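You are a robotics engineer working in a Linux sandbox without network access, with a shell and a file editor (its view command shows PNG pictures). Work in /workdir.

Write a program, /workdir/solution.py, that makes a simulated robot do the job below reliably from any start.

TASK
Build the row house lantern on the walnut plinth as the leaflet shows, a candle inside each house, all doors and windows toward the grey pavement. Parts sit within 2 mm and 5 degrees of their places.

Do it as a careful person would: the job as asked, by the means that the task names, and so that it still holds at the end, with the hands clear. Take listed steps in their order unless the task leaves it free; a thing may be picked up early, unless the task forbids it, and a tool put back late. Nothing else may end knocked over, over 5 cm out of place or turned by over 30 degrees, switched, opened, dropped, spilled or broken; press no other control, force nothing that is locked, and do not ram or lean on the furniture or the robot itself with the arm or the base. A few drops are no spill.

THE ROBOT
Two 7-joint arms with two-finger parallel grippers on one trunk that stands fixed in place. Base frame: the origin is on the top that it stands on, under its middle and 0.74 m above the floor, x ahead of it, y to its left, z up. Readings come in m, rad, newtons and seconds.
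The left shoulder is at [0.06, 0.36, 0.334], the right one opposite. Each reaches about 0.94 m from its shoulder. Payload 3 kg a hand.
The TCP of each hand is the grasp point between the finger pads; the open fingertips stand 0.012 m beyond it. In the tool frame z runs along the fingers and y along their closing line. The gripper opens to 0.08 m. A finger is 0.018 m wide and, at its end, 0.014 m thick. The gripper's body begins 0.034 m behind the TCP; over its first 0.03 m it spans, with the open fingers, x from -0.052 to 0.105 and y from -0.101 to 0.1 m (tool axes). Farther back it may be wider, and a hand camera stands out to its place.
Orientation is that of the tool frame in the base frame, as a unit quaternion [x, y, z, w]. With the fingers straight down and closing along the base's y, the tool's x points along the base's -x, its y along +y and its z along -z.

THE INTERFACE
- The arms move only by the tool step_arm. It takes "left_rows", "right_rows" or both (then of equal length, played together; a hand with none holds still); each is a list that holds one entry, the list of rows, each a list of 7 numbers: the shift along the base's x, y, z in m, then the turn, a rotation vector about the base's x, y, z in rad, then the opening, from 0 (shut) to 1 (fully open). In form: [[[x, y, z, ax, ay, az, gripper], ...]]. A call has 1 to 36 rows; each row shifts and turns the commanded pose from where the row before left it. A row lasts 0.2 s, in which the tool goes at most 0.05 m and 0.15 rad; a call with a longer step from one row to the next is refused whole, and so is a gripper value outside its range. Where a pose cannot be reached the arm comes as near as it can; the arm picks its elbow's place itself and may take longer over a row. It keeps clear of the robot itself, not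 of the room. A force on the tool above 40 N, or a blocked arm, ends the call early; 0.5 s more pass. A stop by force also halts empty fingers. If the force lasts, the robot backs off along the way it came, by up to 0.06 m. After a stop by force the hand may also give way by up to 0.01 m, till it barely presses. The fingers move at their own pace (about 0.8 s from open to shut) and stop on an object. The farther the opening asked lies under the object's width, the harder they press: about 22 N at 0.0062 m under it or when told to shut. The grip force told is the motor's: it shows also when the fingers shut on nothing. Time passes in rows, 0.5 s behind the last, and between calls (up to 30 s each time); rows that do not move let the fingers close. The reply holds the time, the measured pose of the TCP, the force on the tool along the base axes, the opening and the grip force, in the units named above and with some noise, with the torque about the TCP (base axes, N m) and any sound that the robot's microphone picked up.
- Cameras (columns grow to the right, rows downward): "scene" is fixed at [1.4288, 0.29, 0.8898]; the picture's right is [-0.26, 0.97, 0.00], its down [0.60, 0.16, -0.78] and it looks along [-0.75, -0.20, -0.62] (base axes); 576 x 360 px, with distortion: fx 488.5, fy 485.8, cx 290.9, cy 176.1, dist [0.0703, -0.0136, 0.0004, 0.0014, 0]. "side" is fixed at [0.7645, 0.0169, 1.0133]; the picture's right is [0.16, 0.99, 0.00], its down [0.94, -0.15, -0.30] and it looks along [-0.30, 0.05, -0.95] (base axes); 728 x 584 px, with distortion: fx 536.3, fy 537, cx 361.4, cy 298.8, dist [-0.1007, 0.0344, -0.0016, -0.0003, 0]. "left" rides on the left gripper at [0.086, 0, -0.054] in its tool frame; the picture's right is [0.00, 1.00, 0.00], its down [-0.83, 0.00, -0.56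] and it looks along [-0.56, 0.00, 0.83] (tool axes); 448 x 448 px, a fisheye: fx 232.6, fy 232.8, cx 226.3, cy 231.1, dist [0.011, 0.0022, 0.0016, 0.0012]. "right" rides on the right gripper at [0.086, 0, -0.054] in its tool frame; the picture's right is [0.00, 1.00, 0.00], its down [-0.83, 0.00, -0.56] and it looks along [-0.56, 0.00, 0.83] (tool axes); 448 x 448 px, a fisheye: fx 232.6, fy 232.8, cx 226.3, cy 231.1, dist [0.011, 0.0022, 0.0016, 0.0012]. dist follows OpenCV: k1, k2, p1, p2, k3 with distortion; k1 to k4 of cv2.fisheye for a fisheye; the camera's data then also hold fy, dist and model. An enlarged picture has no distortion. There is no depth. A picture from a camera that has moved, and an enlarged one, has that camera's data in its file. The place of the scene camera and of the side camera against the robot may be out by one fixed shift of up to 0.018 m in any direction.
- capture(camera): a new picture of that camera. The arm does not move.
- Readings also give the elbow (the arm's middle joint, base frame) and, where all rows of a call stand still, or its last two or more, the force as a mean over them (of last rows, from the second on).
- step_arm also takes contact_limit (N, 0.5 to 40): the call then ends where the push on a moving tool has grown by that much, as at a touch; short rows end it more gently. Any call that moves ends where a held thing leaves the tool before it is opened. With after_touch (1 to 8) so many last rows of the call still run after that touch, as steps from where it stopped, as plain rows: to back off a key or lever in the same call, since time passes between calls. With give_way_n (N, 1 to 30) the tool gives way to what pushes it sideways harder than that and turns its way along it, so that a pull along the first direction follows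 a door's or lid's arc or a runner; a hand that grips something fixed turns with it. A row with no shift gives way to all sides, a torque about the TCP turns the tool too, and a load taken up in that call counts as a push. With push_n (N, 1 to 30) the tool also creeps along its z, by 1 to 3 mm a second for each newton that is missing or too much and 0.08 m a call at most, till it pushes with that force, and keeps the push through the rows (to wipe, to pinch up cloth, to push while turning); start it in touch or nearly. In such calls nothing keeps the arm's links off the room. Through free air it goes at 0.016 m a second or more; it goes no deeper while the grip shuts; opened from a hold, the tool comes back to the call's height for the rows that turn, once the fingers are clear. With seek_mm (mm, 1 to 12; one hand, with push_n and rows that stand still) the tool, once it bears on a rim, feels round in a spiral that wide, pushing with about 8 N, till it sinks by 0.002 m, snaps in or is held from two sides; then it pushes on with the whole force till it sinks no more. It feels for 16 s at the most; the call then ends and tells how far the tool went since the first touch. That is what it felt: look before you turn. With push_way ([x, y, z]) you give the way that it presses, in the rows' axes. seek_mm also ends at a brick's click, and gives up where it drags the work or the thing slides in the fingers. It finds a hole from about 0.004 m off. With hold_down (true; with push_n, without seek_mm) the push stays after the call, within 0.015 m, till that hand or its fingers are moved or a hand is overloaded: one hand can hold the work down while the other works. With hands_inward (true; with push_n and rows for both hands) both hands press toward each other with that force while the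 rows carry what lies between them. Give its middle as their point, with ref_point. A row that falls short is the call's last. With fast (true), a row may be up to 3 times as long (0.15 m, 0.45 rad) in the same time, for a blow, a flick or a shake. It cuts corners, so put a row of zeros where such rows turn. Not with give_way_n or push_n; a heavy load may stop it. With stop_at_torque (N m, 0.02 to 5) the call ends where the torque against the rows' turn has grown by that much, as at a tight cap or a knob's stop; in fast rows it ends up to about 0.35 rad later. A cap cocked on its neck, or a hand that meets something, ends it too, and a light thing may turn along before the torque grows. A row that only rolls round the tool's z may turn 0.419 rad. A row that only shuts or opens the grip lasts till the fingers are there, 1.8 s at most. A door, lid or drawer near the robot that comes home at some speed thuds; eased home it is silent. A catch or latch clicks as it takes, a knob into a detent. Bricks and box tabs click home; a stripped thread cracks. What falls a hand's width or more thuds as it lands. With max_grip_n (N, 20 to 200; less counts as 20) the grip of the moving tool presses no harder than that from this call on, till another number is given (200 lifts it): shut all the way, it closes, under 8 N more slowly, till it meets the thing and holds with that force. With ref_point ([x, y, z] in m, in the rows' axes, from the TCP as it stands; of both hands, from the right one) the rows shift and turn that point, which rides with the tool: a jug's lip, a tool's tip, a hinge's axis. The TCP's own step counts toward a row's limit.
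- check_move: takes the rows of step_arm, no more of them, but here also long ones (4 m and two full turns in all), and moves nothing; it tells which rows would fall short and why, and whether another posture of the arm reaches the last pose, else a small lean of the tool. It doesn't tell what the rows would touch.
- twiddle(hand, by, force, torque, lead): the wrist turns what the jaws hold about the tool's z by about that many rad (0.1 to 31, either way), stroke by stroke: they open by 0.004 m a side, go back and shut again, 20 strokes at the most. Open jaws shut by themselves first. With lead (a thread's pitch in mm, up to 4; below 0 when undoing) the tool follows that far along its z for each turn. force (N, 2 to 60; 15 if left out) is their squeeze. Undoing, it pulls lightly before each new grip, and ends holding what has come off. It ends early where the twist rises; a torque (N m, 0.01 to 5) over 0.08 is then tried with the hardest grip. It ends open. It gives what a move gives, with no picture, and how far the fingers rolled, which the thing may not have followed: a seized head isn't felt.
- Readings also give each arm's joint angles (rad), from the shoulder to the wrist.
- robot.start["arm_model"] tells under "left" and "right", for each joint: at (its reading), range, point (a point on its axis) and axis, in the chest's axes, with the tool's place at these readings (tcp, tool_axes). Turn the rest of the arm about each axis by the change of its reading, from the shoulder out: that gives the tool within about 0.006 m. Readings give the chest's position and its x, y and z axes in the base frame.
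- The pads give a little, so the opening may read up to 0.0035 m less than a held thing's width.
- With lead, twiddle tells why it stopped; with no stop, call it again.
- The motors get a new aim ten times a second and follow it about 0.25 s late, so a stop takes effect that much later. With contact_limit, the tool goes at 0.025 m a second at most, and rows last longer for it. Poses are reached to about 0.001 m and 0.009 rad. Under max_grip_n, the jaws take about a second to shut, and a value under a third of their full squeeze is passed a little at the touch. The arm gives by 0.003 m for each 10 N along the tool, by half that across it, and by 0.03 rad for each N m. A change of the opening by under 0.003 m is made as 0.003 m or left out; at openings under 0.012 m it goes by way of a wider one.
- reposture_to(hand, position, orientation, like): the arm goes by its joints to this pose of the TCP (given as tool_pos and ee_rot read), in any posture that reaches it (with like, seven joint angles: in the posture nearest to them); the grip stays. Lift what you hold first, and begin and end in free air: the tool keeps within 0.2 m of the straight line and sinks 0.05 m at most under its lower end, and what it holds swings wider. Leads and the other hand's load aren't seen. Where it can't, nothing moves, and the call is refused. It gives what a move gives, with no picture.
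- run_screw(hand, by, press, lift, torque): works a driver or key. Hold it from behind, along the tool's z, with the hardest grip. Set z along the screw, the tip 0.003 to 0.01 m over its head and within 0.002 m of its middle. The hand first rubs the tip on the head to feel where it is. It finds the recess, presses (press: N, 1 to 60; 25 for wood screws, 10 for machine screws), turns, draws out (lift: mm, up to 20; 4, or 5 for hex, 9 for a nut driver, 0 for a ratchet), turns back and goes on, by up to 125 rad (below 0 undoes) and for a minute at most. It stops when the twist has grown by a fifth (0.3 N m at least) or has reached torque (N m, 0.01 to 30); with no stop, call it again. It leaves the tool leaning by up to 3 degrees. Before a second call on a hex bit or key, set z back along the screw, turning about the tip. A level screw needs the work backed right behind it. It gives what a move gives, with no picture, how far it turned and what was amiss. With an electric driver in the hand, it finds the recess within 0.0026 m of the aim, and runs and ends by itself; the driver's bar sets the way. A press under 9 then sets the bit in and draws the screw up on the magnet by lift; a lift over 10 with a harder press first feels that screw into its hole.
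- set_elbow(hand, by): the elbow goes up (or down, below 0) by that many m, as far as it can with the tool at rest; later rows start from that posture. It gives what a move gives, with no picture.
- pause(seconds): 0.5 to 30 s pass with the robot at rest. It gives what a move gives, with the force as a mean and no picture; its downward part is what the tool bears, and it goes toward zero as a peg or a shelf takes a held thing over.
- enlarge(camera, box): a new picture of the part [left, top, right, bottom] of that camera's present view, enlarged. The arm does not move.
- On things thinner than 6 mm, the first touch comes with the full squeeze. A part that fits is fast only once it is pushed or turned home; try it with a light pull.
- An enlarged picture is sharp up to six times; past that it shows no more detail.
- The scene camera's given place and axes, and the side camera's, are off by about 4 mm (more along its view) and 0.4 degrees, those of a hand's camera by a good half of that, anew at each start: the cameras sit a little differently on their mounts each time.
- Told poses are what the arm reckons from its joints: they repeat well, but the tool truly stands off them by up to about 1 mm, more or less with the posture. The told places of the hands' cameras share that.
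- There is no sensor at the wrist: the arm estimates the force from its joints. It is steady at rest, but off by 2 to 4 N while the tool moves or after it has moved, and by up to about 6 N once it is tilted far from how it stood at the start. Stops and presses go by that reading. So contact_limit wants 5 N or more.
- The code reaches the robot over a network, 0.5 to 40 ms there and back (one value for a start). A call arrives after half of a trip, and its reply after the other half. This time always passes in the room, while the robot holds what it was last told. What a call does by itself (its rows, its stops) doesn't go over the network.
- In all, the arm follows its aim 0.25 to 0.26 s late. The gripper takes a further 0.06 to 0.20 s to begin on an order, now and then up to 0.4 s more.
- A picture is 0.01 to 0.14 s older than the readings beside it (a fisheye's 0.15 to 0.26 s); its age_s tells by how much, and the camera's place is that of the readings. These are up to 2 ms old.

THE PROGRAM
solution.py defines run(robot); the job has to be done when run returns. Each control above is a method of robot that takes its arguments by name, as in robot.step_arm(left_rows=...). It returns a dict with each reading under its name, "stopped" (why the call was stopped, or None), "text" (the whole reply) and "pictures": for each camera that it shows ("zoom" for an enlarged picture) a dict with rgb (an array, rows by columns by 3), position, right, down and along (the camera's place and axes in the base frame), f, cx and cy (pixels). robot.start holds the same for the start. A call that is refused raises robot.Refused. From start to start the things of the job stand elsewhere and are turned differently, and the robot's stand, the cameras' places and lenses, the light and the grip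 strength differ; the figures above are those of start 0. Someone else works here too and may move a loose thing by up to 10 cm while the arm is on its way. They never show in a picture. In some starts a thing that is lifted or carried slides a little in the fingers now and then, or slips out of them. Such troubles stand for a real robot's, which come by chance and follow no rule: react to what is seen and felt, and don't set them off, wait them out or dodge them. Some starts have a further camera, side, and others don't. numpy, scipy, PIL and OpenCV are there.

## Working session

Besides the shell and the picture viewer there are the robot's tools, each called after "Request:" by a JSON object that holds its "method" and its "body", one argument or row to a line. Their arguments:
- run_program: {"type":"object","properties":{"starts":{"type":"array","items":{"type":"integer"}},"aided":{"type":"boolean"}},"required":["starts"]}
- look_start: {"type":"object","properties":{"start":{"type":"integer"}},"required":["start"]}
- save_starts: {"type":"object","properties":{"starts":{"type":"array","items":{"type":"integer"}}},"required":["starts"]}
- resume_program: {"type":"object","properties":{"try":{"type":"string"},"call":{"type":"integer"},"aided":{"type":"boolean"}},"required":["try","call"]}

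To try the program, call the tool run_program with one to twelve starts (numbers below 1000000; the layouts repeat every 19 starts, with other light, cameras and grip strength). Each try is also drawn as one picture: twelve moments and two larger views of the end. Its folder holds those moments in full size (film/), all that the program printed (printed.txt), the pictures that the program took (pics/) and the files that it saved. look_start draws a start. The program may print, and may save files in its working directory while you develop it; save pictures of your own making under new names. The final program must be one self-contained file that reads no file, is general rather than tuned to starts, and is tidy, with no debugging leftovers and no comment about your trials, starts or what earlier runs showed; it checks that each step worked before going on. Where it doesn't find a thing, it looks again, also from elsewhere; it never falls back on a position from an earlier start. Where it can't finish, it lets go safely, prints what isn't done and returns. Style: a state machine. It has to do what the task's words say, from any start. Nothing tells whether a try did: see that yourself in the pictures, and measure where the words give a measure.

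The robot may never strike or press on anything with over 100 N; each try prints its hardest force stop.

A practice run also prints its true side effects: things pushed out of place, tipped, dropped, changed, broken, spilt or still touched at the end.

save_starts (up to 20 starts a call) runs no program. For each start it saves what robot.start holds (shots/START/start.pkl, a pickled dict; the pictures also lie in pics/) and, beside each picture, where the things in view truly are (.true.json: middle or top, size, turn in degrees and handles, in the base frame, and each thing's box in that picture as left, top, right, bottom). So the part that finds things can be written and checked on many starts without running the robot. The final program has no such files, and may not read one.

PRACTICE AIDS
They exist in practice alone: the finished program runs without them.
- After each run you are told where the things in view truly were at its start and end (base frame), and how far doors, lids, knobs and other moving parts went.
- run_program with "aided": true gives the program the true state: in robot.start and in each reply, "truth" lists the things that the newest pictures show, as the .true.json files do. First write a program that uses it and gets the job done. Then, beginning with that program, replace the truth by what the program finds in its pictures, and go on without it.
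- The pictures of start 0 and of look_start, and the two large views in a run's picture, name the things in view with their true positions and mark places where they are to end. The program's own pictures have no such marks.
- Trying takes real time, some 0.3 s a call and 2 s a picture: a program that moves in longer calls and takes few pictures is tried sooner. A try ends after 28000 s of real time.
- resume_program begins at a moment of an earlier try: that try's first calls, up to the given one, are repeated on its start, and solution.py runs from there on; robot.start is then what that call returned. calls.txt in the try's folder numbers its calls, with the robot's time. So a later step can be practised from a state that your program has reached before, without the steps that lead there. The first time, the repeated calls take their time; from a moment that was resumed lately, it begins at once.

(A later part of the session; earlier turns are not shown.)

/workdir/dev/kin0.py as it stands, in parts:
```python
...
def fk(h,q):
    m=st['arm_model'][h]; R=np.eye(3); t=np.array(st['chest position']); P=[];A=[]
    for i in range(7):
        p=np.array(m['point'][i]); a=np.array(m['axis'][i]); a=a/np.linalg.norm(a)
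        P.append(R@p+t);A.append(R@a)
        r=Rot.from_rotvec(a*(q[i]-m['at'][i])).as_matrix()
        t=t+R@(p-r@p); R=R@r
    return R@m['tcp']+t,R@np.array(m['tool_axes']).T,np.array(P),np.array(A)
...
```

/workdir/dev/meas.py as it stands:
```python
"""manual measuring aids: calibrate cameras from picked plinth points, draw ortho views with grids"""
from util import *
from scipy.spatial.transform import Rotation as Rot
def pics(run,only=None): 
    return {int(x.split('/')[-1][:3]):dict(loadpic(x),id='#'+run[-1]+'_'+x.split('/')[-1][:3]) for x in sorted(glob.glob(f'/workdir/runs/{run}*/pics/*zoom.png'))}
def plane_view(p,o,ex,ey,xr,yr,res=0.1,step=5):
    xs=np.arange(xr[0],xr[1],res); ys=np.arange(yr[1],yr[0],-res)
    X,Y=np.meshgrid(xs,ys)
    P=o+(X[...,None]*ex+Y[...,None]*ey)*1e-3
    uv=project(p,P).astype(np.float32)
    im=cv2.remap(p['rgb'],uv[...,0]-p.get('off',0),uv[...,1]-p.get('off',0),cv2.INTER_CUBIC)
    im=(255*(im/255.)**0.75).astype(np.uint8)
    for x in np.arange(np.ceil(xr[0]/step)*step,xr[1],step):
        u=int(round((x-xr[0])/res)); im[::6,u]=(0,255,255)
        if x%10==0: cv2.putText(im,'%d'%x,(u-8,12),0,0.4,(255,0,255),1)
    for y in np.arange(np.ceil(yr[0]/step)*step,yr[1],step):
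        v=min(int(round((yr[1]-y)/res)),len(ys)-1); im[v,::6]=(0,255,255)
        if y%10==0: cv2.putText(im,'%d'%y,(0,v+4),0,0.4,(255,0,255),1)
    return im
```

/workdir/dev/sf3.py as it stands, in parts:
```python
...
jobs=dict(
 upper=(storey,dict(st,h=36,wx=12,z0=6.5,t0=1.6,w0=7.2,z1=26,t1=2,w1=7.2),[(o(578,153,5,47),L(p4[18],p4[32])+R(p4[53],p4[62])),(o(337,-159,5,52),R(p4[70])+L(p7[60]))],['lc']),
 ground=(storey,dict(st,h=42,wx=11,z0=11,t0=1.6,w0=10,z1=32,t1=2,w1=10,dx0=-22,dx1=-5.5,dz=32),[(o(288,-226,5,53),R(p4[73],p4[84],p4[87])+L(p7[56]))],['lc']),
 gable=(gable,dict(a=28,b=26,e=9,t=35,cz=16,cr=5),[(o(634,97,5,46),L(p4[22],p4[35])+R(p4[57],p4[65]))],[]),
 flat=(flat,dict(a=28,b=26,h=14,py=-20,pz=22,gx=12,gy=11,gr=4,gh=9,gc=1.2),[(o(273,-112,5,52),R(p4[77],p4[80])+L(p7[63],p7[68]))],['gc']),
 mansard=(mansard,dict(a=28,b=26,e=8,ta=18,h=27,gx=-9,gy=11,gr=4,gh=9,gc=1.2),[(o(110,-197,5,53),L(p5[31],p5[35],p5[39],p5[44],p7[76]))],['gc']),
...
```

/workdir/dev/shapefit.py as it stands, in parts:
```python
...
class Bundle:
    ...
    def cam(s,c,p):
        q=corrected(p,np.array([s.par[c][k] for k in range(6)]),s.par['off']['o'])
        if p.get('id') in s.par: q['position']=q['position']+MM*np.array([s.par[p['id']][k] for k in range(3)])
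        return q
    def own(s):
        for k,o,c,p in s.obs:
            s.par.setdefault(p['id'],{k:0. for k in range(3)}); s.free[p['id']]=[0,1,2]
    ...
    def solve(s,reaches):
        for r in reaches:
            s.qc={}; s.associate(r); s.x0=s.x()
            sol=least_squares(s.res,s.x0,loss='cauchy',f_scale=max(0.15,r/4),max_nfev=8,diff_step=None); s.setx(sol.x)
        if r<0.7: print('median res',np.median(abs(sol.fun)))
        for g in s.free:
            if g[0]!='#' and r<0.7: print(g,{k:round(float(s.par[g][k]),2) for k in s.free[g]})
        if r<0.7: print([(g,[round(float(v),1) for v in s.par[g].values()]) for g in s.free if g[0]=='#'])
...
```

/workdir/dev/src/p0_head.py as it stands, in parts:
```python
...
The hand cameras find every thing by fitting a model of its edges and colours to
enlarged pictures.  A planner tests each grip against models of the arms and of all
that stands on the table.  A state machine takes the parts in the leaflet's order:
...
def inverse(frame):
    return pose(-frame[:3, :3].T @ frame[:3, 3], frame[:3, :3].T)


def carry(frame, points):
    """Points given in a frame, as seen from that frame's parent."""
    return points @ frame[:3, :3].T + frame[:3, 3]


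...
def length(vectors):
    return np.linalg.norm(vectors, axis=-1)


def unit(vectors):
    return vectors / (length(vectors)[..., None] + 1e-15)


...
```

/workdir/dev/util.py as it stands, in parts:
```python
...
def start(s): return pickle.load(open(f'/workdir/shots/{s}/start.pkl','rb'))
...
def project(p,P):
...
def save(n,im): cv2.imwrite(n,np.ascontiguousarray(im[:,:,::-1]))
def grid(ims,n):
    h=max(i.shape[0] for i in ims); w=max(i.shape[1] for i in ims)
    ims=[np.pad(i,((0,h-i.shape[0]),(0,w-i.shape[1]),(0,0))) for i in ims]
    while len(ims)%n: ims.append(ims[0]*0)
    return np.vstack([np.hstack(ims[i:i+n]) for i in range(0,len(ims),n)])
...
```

```bash
cd /workdir; cat dev/shapefit.py dev/sf3.py; cat dev/sf2.py
```

```text
from meas import *
import copy
exec(open('src/p0_head.py').read()); exec(open('src/p1_mesh.py').read())
def peg(x,y,z,r,h,c): return lathed([(0,z),(r,z),(r,z+h-c),(r-c,z+h),(0,z+h)],'pale',x,y,16)
def plinth(p):
    h=p['h']; L=[block((-p['a'],p['a']),(-p['b'],p['b']),(0,h),'walnut'),block((-p['pa'],p['pa']),(p['py0'],p['py1']),(h,h+p['ph']),'grey')]
    for s in(-1,1): L.append(peg(s*p['gx'],p['gy'],h,p['gr'],p['gh'],p['gc']))
    for k in(-1,0,1):
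        c=np.array([k*p['pitch'],p['sy']])
        L.append(lathed([(0,h),(p['dr'],h),(p['dr'],h+p['dh']),(0,h+p['dh'])],'brass',*c))
        for i,j in itertools.product((-1,1),repeat=2):
            def tri(e,z):
                a,b,l=p['wa']-e,p['wb']-e,p['wl']-e*(2+2**.5)
                t=[(a,b),(a-l,b),(a,b-l)]
                t=[(c[0]+i*x,c[1]+j*y,z) for x,y in t]
                return t if i*j>0 else t[::-1]
            top=tri(p['wc'],h+p['wh']); m=np.mean(top,0)
            L.append(loft([[(m[0],m[1],h)]*3,tri(0,h),tri(0,h+p['wh']-p['wc']),top,[m]*3],'pale'))
    return L
def storey(p):
    h=p['h']; t=h+p['lh']; a,b=p['la'],p['lb']; c=p['lc']
    L=[boxy([(24,22,0),(p['a'],p['b'],0),(p['a'],p['b'],h),(a,b,h),(a,b,t-c),(a-c,b-c,t),(p['ia'],p['ib'],t),(p['ia'],p['ib'],h-p['id']),(24,22,h-p['id']),(24,22,0)],'w w w pale pale pale - - -')]
    f=(-26-p['out'],-26)
    wins=[p['wx'],-p['wx']] if 'dx0' not in p else [p['wx']]
    for x in wins:
        for z,t,w in((p['z0'],p['t0'],p['w0']),(p['z1'],p['t1'],p['w1'])): L.append(block((x-w,x+w),f,(z,z+t),'white'))
    if 'dx0' in p: L.append(block((p['dx0'],p['dx1']),(-26.4,-26),(0,p['dz']),'white'))
    return L
def gable(p): return [boxy([(0,0,0),(p['a'],p['b'],0),(p['a'],p['b'],p['e']),(0,p['b'],p['t'])],'navy'),
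    loft([[(r*np.cos(a),y,p['cz']+r*np.sin(a)) for a in np.arange(16)*np.pi/8] for r,y in((0,-26),(p['cr'],-26),(p['cr'],-26.4),(0,-26.4))],'white')]
def flat(p): return [block((-p['a'],p['a']),(-p['b'],p['b']),(0,p['h']),'w'),block((-p['a'],p['a']),(-p['b'],p['py']),(p['h'],p['pz']),'w'),peg(p['gx'],p['gy'],p['h'],p['gr'],p['gh'],p['gc'])]
def mansard(p): return [boxy([(0,0,0),(p['a'],p['b'],0),(p['a'],p['b'],p['e']),(p['ta'],p['b'],p['h']),(0,0,p['h'])],'w'),peg(p['gx'],p['gy'],p['h'],p['gr'],p['gh'],p['gc'])]
def candle(p): return [lathed([(0,0),(p['r'],0),(p['r'],p['h']),(0,p['h'])],'w'),lathed([(0,p['h']),(p['f0'],p['h']),(p['f1'],p['fz']),(p['f2'],p['t']),(0,p['t'])],'w',sides=12)]
def chimney(p): return [lathed([(p['i'],0),(p['r'],0),(p['r'],p['c']),(p['R'],p['c']),(p['R'],p['t']),(p['i'],p['t']),(p['i'],0)],'w')]
def tree(p): return [lathed([(0,0),(p['pr'],0),(p['pr'],p['ph']),(p['tr'],p['ph']),(p['tr'],p['z0']),(p['r0'],p['z0']),(p['r'],p['z1']),(p['r'],p['z2']),(p['r3'],p['t']),(0,p['t'])],'w')]
def tray(p): return [boxy([(0,0,0),(p['a'],p['b'],0),(p['a'],p['b'],p['h']),(p['a']-p['w'],p['b']-p['w'],p['h']),(p['a']-p['w'],p['b']-p['w'],5),(0,0,5)],'w')]
def corrected(p,d,off):
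    q=dict(p); R=np.stack([p['right'],p['down'],p['along']],1); u,_,v=np.linalg.svd(R); R=u@v
    q['position']=p['position']+R@d[:3]*MM; R=R@turn(d[3:6]*MM*5); q['right'],q['down'],q['along']=R.T
    q['cx']=p['cx']+off; q['cy']=p['cy']+off
    return q
def search(p,uv,n,reach):
    if 'log' not in p['cache']: p['cache']['log']=cv2.GaussianBlur(p['rgb'].astype(np.float32)/100,(0,0),0.7)
    s=np.arange(-reach-1,reach+1.01,0.5); t=np.stack([-n[:,1],n[:,0]],1)
    prof=0
    for k in(-2,-1,0,1,2):
        g=(uv[:,None]+s[None,:,None]*n[:,None]+k*t[:,None]).astype(np.float32)
        prof=prof+cv2.remap(p['cache']['log'],g[...,0],g[...,1],cv2.INTER_LINEAR)/5
    d=length(prof[:,2:]-prof[:,:-2]); s=s[1:-1]
    pk=(d[:,1:-1]>=d[:,2:])&(d[:,1:-1]>d[:,:-2]); sc=pk*np.sqrt(d[:,1:-1])*np.exp(-0.5*(s[1:-1]/reach*1.3)**2)
    b=sc.argmax(1)+1; i=np.arange(len(b)); l,m,r=d[i,b-1],d[i,b],d[i,b+1]
    return s[b]+0.25*(l-r)/np.minimum(l-2*m+r,-1e-9), (sc.max(1)>0)*m**2/(m**2+0.04**2)
class Bundle:
    def __init__(s): s.par={}; s.free={}; s.obs=[]; s.maker={}
    def x(s): return np.array([s.par[g][k] for g in s.free for k in s.free[g]])
    def setx(s,x):
        i=0
        for g in s.free:
            for k in s.free[g]: s.par[g][k]=x[i]; i+=1
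    def T(s,o): p=s.par[o]; return pose(np.array([p['x'],p['y'],p['z']])*MM,turn(Z*p['yaw']*DEG))
    def cam(s,c,p):
        q=corrected(p,np.array([s.par[c][k] for k in range(6)]),s.par['off']['o'])
        if p.get('id') in s.par: q['position']=q['position']+MM*np.array([s.par[p['id']][k] for k in range(3)])
        return q
    def own(s):
        for k,o,c,p in s.obs:
            s.par.setdefault(p['id'],{k:0. for k in range(3)}); s.free[p['id']]=[0,1,2]
    def shapes(s): return {k:Shape(m(s.par[k]),spacing=1.5*MM if k not in('plinth','tray') else 3*MM) for k,m in s.maker.items() if any(o[0]==k for o in s.obs)}
    def associate(s,reach):
        sh=s.shapes(); s.A=[]
        for k,o,c,p in s.obs:
            p.setdefault('cache',{}); q=s.cam(c,p); T=s.T(o); S=sh[k]; i=S.edges_seen(carry(inverse(T),q['position']))
            P=carry(T,S.edge_points[i]); uv=project(q,P); ok=((uv>6)&(uv<441)).all(1); i,P,uv=i[ok],P[ok],uv[ok]
            t=unit(project(q,P+1e-4*S.edge_ways[i]@T[:3,:3].T)-uv); n=np.stack([-t[:,1],t[:,0]],1)
            scale=q['f']/((P-q['position'])@q['along'])*MM
            d,w=search(q,uv,n,max(1.5,np.round(reach*scale.mean())))
            e=S.edge_faces[i]; 
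            s.A.append((k,o,c,p,e,S.edge_points[i],uv+d[:,None]*n,n,np.sqrt(w)/scale,s.anchor(S,i)))
    def anchor(s,S,i):
        f=S.edge_faces[i,0]; Q=S.quads[f]; P=S.edge_points[i]
        best=np.zeros(len(i),int); bd=np.full(len(i),9.); bt=np.zeros(len(i))
        for k in range(4):
            a,b=Q[:,k],Q[:,(k+1)%4]; t=np.clip(dots(P-a,b-a)/(dots(b-a,b-a)+1e-20),0,1); d=length(a+t[:,None]*(b-a)-P)
            m=d<bd; best[m]=k; bd[m]=d[m]; bt[m]=t[m]
        return f,best,bt
    def quads(s,k):
        key=(k,tuple(s.par[k].values()))
        if key not in s.qc:
            out=[]
            for r,_ in s.maker[k](s.par[k]):
                a=np.roll(r,-1,1); out.append(np.stack([r[:-1],a[:-1],a[1:],r[1:]],2).reshape(-1,4,3))
            s.qc[key]=np.concatenate(out)
        return s.qc[key]
    def res(s,x):
        s.setx(x); out=[]
        for k,o,c,p,e,_,tg,n,w,(f,b,t) in s.A:
            Q=s.quads(k); P=Q[f,b]*(1-t[:,None])+Q[f,(b+1)%4]*t[:,None]
            out.append(w*dots(project(s.cam(c,p),carry(s.T(o),P))-tg,n))
        return np.r_[np.concatenate(out),(x-s.x0)*0.03,[0.25*s.par[g][k] for g in s.free if g[0]=='#' for k in range(3)]]
    def solve(s,reaches):
        for r in reaches:
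            s.qc={}; s.associate(r); s.x0=s.x()
            sol=least_squares(s.res,s.x0,loss='cauchy',f_scale=max(0.15,r/4),max_nfev=8,diff_step=None); s.setx(sol.x)
        if r<0.7: print('median res',np.median(abs(sol.fun)))
        for g in s.free:
            if g[0]!='#' and r<0.7: print(g,{k:round(float(s.par[g][k]),2) for k in s.free[g]})
        if r<0.7: print([(g,[round(float(v),1) for v in s.par[g].values()]) for g in s.free if g[0]=='#'])
    def draw(s,sel=None,name='/tmp/a.png',n=4,z=1):
        sh=s.shapes(); ims={}
        for k,o,c,p in (s.obs if sel is None else [s.obs[i] for i in sel]):
            im=ims.setdefault(id(p),cv2.resize(p['rgb'],None,fx=z,fy=z)); q=s.cam(c,p); T=s.T(o); S=sh[k]; i=S.edges_seen(carry(inverse(T),q['position']))
            for u in (project(q,carry(T,S.edge_points[i]))+.5)*z-.5:
                if abs(u).max()<2000: cv2.circle(im,tuple(int(round(v*8)) for v in u),8,(0,255,255),-1,cv2.LINE_AA,3)
        save(name,grid([i[::-1,::-1] for i in ims.values()],n))
from shapefit import *
import sys
p7,p4,p5=pics('007'),pics('004'),pics('005')
base=pickle.load(open('par2.pkl','rb'))
L=lambda *a:[('L',p) for p in a]; R=lambda *a:[('R',p) for p in a]
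o=lambda x,y,z,yaw: dict(x=x+.5,y=y+.2,z=z,yaw=yaw)
st=dict(a=28,b=26,lh=5,la=23.2,lb=21.2,lc=1.3,ia=19.2,ib=17.2,id=4,out=1.0)
jobs=dict(
 upper=(storey,dict(st,h=36,wx=12,z0=6.5,t0=1.6,w0=7.2,z1=26,t1=2,w1=7.2),[(o(578,153,5,47),L(p4[18],p4[32])+R(p4[53],p4[62])),(o(337,-159,5,52),R(p4[70])+L(p7[60]))],['lc']),
 ground=(storey,dict(st,h=42,wx=11,z0=11,t0=1.6,w0=10,z1=32,t1=2,w1=10,dx0=-22,dx1=-5.5,dz=32),[(o(288,-226,5,53),R(p4[73],p4[84],p4[87])+L(p7[56]))],['lc']),
 gable=(gable,dict(a=28,b=26,e=9,t=35,cz=16,cr=5),[(o(634,97,5,46),L(p4[22],p4[35])+R(p4[57],p4[65]))],[]),
 flat=(flat,dict(a=28,b=26,h=14,py=-20,pz=22,gx=12,gy=11,gr=4,gh=9,gc=1.2),[(o(273,-112,5,52),R(p4[77],p4[80])+L(p7[63],p7[68]))],['gc']),
 mansard=(mansard,dict(a=28,b=26,e=8,ta=18,h=27,gx=-9,gy=11,gr=4,gh=9,gc=1.2),[(o(110,-197,5,53),L(p5[31],p5[35],p5[39],p5[44],p7[76]))],['gc']),
 candle=(candle,dict(r=17.5,h=18,f0=2,f1=3.8,fz=23,f2=.8,t=32),[(o(521,210,5,0),L(p4[29])),(o(717,259,5,0),L(p4[40])),(o(488,301,0,0),L(p7[97]))],[]),
 chimney=(chimney,dict(i=4.6,r=7,c=18,R=8,t=22),[(o(572,218,5,0),L(p4[25],p7[102])),(o(782,168,0,0),L(p7[106]))],[]),
 tree=(tree,dict(pr=11,ph=13,tr=3.5,z0=24,r0=5,r=12,z1=30,z2=44,r3=3,t=64),[(o(*(hit(p7[90],[447-(1623-1344),447-(775-448)],0.005)[:2]*1e3),5,0),L(p7[90],p7[94])),(o(*(hit(p4[43],[447-(1550-1344),447-(1222-896)],0.005)[:2]*1e3),5,0),L(p4[43],p7[90]))],[]),
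)
allims=[]
for name in sys.argv[1:]:
    mk,par,inst,fixed=jobs[name]
    B=Bundle(); B.maker={name:mk}; B.par=dict(copy.deepcopy(base)); B.par[name]={k:float(v) for k,v in par.items()}
    for i,(ps,views) in enumerate(inst):
        B.par[f'o{i}']=ps; B.free[f'o{i}']=['x','y']+(['yaw'] if name not in('candle','chimney','tree') else [])
        B.obs+=[(name,f'o{i}',c,p) for c,p in views]
    B.solve([4,3,2] if name=='tree' else [2,1.5]); B.own(); B.solve([1.5,1.2])
    B.free[name]=[k for k in par if k not in fixed]
    B.solve([3,2.5,2,1.5,1,0.8,0.6,0.4] if name in('tree','gable','flat','mansard') else [1.5,1.2,1,0.8,0.6,0.4])
    B.draw(name='/tmp/t.png',n=8); allims.append(cv2.imread('/tmp/t.png')[:,:4*448,::-1])
save('/tmp/a.png',grid(allims,1))
from shapefit import *
p7,p4,p3=pics('007'),pics('004'),pics('003')
B=Bundle(); B.maker=dict(plinth=plinth); B.par=pickle.load(open('par1.pkl','rb'))
B.par['plinth'].update(a=125,b=45,gc=1.2,wc=1.2,gh=8.6,wh=5)
ks=list(p7)
B.obs=[('plinth','P','R',p7[k]) for k in ks[:4]]+[('plinth','P','L',p7[k]) for k in ks[4:18]]+[('plinth','P','L',p4[k]) for k in (6,10,14)]+[('plinth','P','L',p3[k]) for k in (6,7,8,11,12,13)]
B.free=dict(P=['x','y','yaw'],L=list(range(6)),R=list(range(6))); B.own()
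B.free['plinth']=[k for k in B.par['plinth'] if k not in('a','gc','wc')]
B.solve([1.5,1,0.7,0.5,0.4])
pickle.dump(B.par,open('par2.pkl','wb'))
```

```bash
cd /workdir/dev; time python3 sf3.py ground candle chimney tree
```

```text
median res 0.05508847444624492
o0 {'x': 289.15, 'y': -226.15, 'yaw': 53.88}
ground {'a': 27.9, 'b': 25.8, 'lh': 5.41, 'la': 22.59, 'lb': 20.68, 'ia': 19.22, 'ib': 17.24, 'id': 3.56, 'out': 0.01, 'h': 41.65, 'wx': 10.66, 'z0': 11.96, 't0': 0.01, 'w0': 9.87, 'z1': 32.8, 't1': -0.01, 'w1': 9.94, 'dx0': -21.29, 'dx1': -5.34, 'dz': 30.99}
[('#4_073', [-0.4, 0.3, 0.6]), ('#4_084', [0.1, -0.3, -1.0]), ('#4_087', [0.1, -0.4, -0.8]), ('#7_056', [0.1, 0.7, 0.1])]
median res 0.04139471962972909
o0 {'x': 520.41, 'y': 210.81}
o1 {'x': 717.32, 'y': 259.95}
o2 {'x': 487.6, 'y': 302.12}
candle {'r': 17.47, 'h': 16.26, 'f0': 1.44, 'f1': 3.98, 'fz': 21.99, 'f2': 0.84, 't': 31.11}
[('#4_029', [0.0, -0.0, -0.1]), ('#4_040', [-0.0, -0.0, 0.0]), ('#7_097', [0.0, 0.0, 0.2])]
median res 0.010653242210128174
o0 {'x': 571.47, 'y': 219.5}
o1 {'x': 782.82, 'y': 169.07}
chimney {'i': 4.49, 'r': 7.0, 'c': 17.92, 'R': 8.01, 't': 21.97}
[('#4_025', [0.3, 0.2, -0.1]), ('#7_102', [-1.3, -0.2, 0.3]), ('#7_106', [-0.0, -0.0, 0.2])]
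median res 0.07846377167964266
o0 {'x': 620.93, 'y': 335.39}
o1 {'x': 646.57, 'y': 279.4}
tree {'pr': 11.83, 'ph': 13.61, 'tr': 3.8, 'z0': 26.18, 'r0': 6.51, 'r': 12.85, 'z1': 32.62, 'z2': 47.75, 'r3': 3.03, 't': 63.76}
[('#7_090', [-0.2, -0.1, 0.6]), ('#7_094', [0.0, -0.0, -0.1]), ('#4_043', [0.2, 0.1, 0.0])]
real	0m4.432s
user	0m6.627s
sys	0m0.136s
```

View /workdir/start0/pics/000_side.png

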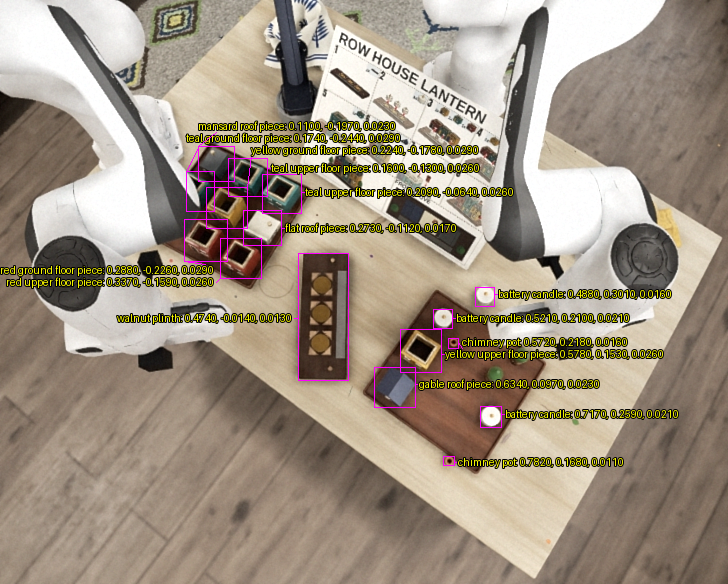

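View /tmp/a.png

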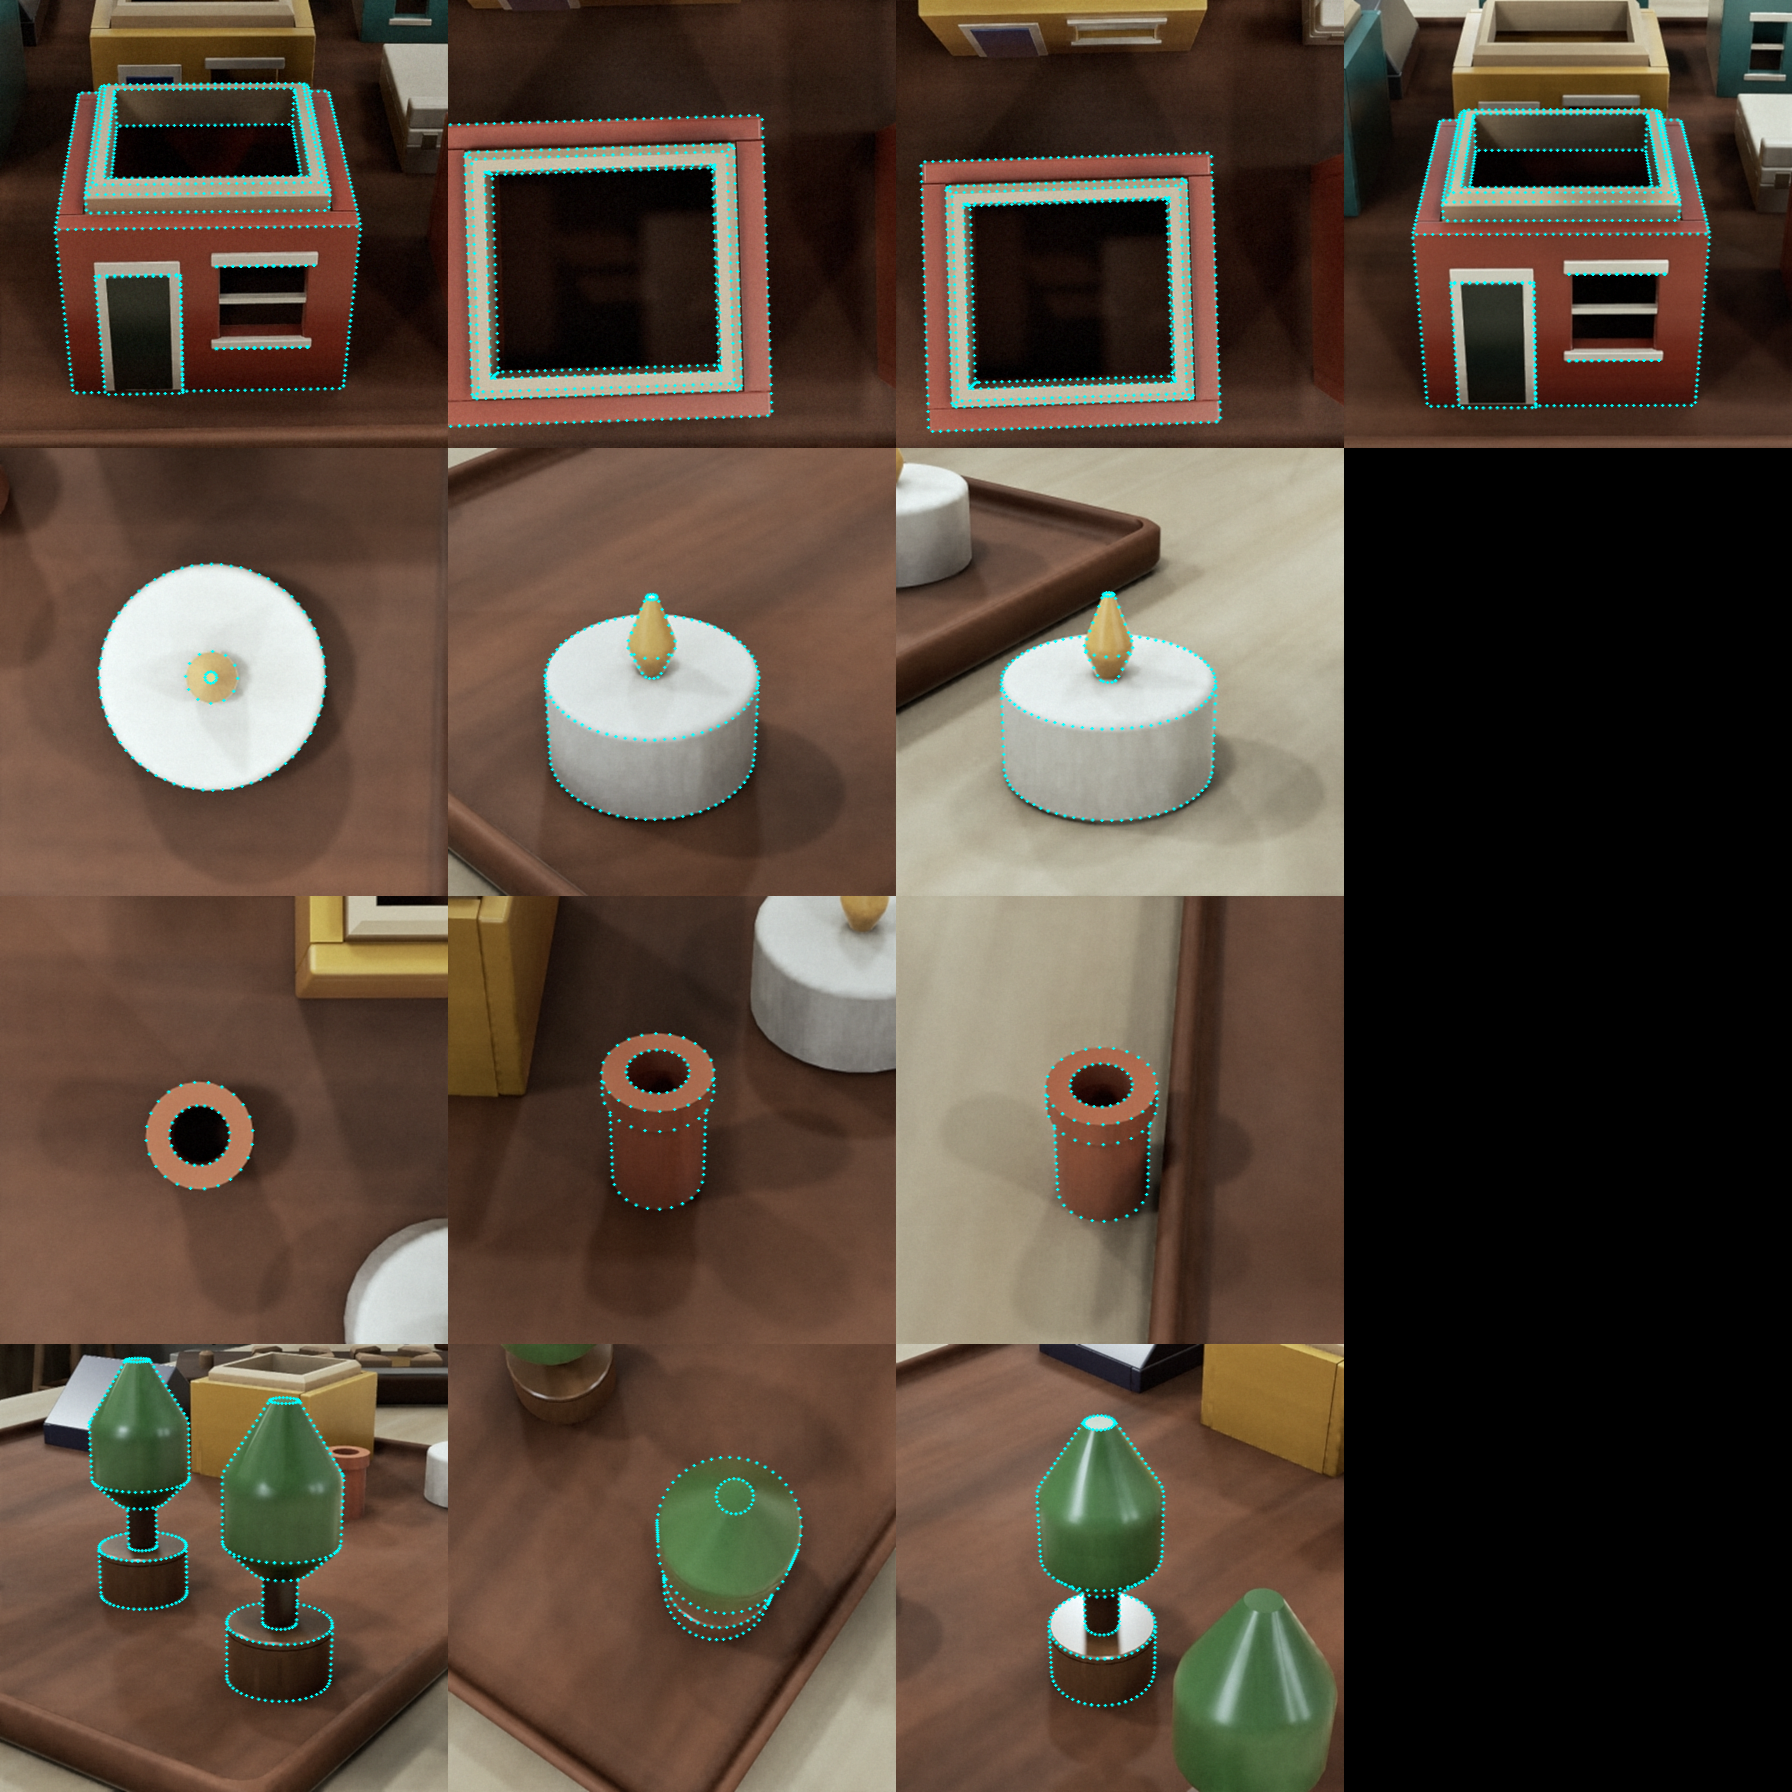

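```bash
cd /workdir/dev; cat > sf4.py <<'EOF'
from shapefit import *
src=open('sf3.py').read().split('allims=[]')[0]; exec(src)
out=[]
def fit(name,extra=True):
    mk,par,inst,fixed=jobs[name]
    B=Bundle(); B.maker={name:mk}; B.par=dict(copy.deepcopy(base)); B.par[name]={k:float(v) for k,v in par.items()}
    for i,(ps,views) in enumerate(inst):
        B.par[f'o{i}']=ps; B.free[f'o{i}']=['x','y','yaw']; B.obs+=[(name,f'o{i}',c,p) for c,p in views]
    B.solve([3,2,1.5]); B.own(); B.solve([1.5,1.2,0.8])
    return B
for name in ('ground','upper','gable','flat','mansard'):
    B=fit(name); best=[]
    for k,o_,c,p in B.obs:
        q=B.cam(c,p); T=B.T(o_); e=carry(inverse(T),q['position']); best.append((-unit(e)[1]*q['f']/length(e)**1,q,T))
    _,q,T=max(best,key=lambda t:t[0])
    out.append(plane_view(q,carry(T,np.array([0,-0.026,0])),T[:3,0],T[:3,2],(-32,32),(-3,50),0.11))
save('/tmp/a.png',grid(out,3))
EOF
python3 sf4.py
```

```text
(no output)
```

View /tmp/a.png

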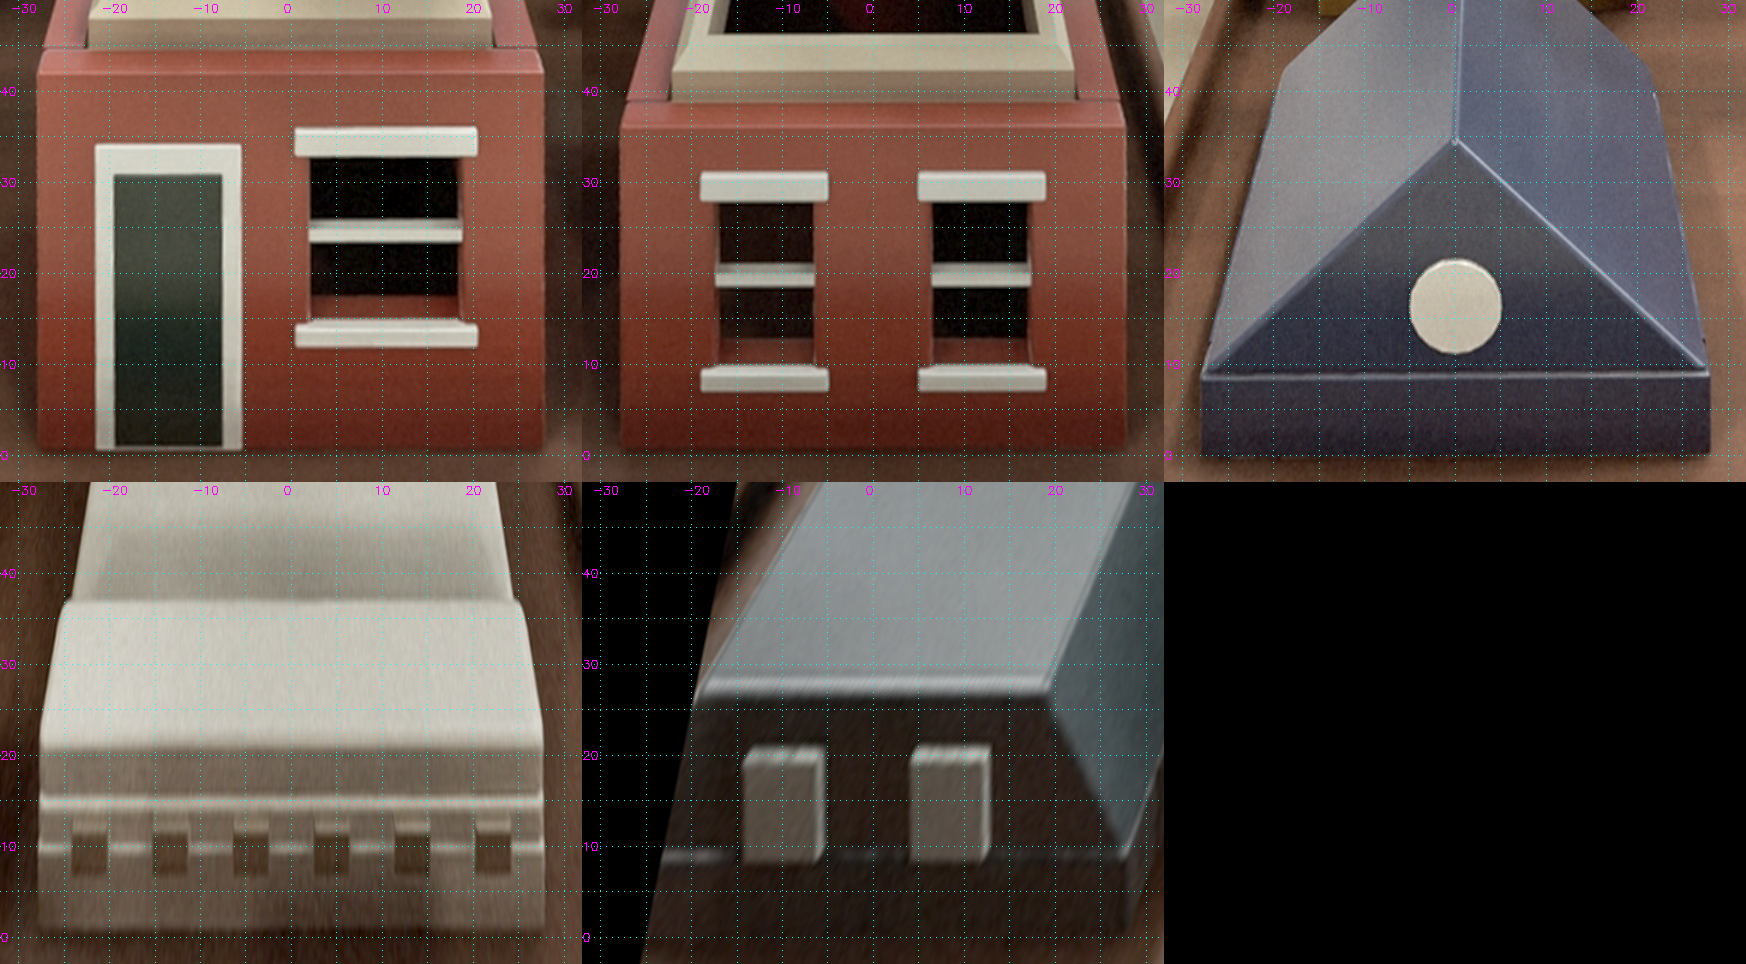

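```bash
cd /workdir/dev
cat > tr1.py <<'EOF'
from util import *
ims=[]
for s in range(19):
    st=start(s); P=st['pictures']
    p=dict(P['side'] if 'side' in P else P['scene'])
    for k in ('position','right','down','along'): p[k]=np.array(p[k])
    a=np.arange(-0.2,0.8,0.0022); b=np.arange(-0.1,0.55,0.0022); A,Bb=np.meshgrid(a,b)
    W=np.stack([(A+Bb)/2**.5,(A-Bb)/2**.5,A*0+0.012],-1)
    uv=project(p,W).astype(np.float32); im=cv2.remap(p['rgb'],uv[...,0],uv[...,1],cv2.INTER_LINEAR)
    cv2.putText(im,str(s),(5,20),0,0.7,(255,0,255),2); ims.append(im)
save('/tmp/a.png',grid(ims,4))
print(start(0)['arm_model']['left'])
EOF
python3 tr1.py
```

```text
{'at': [0.07226, 0.13038, 0.01134, 2.10242, -0.00192, 0.90687, 0.0857], 'range': [[-2.86234, 2.86234], [-1.72788, 1.72788], [-2.86234, 2.86234], [0.10472, 3.03687], [-2.86234, 2.86234], [-0.57596, 3.12414], [-3.64774, 2.07694]], 'point': [[0.06, 0.36, 0.0], [0.06, 0.36, 0.0], [0.101, 0.357, 0.3134], [0.1825, 0.3502, 0.3026], [0.5348, 0.3205, 0.1317], [0.5348, 0.3205, 0.1317], [0.6227, 0.313, 0.0249]], 'axis': [[0.0, 0.0, -1.0], [0.0722, 0.9974, 0.0], [-0.1296, 0.0094, -0.9915], [0.0833, 0.9965, -0.0015], [-0.786, 0.0666, 0.6146], [0.0845, 0.9964, 0.0001], [-0.0021, 0.0001, 1.0]], 'slides': [False, False, False, False, False, False, False], 'tcp': [0.623, 0.313, -0.0751], 'tool_axes': [[-1.0, -0.0011, -0.0021], [-0.0011, 1.0, -0.0001], [0.0021, -0.0001, -1.0]]}
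```

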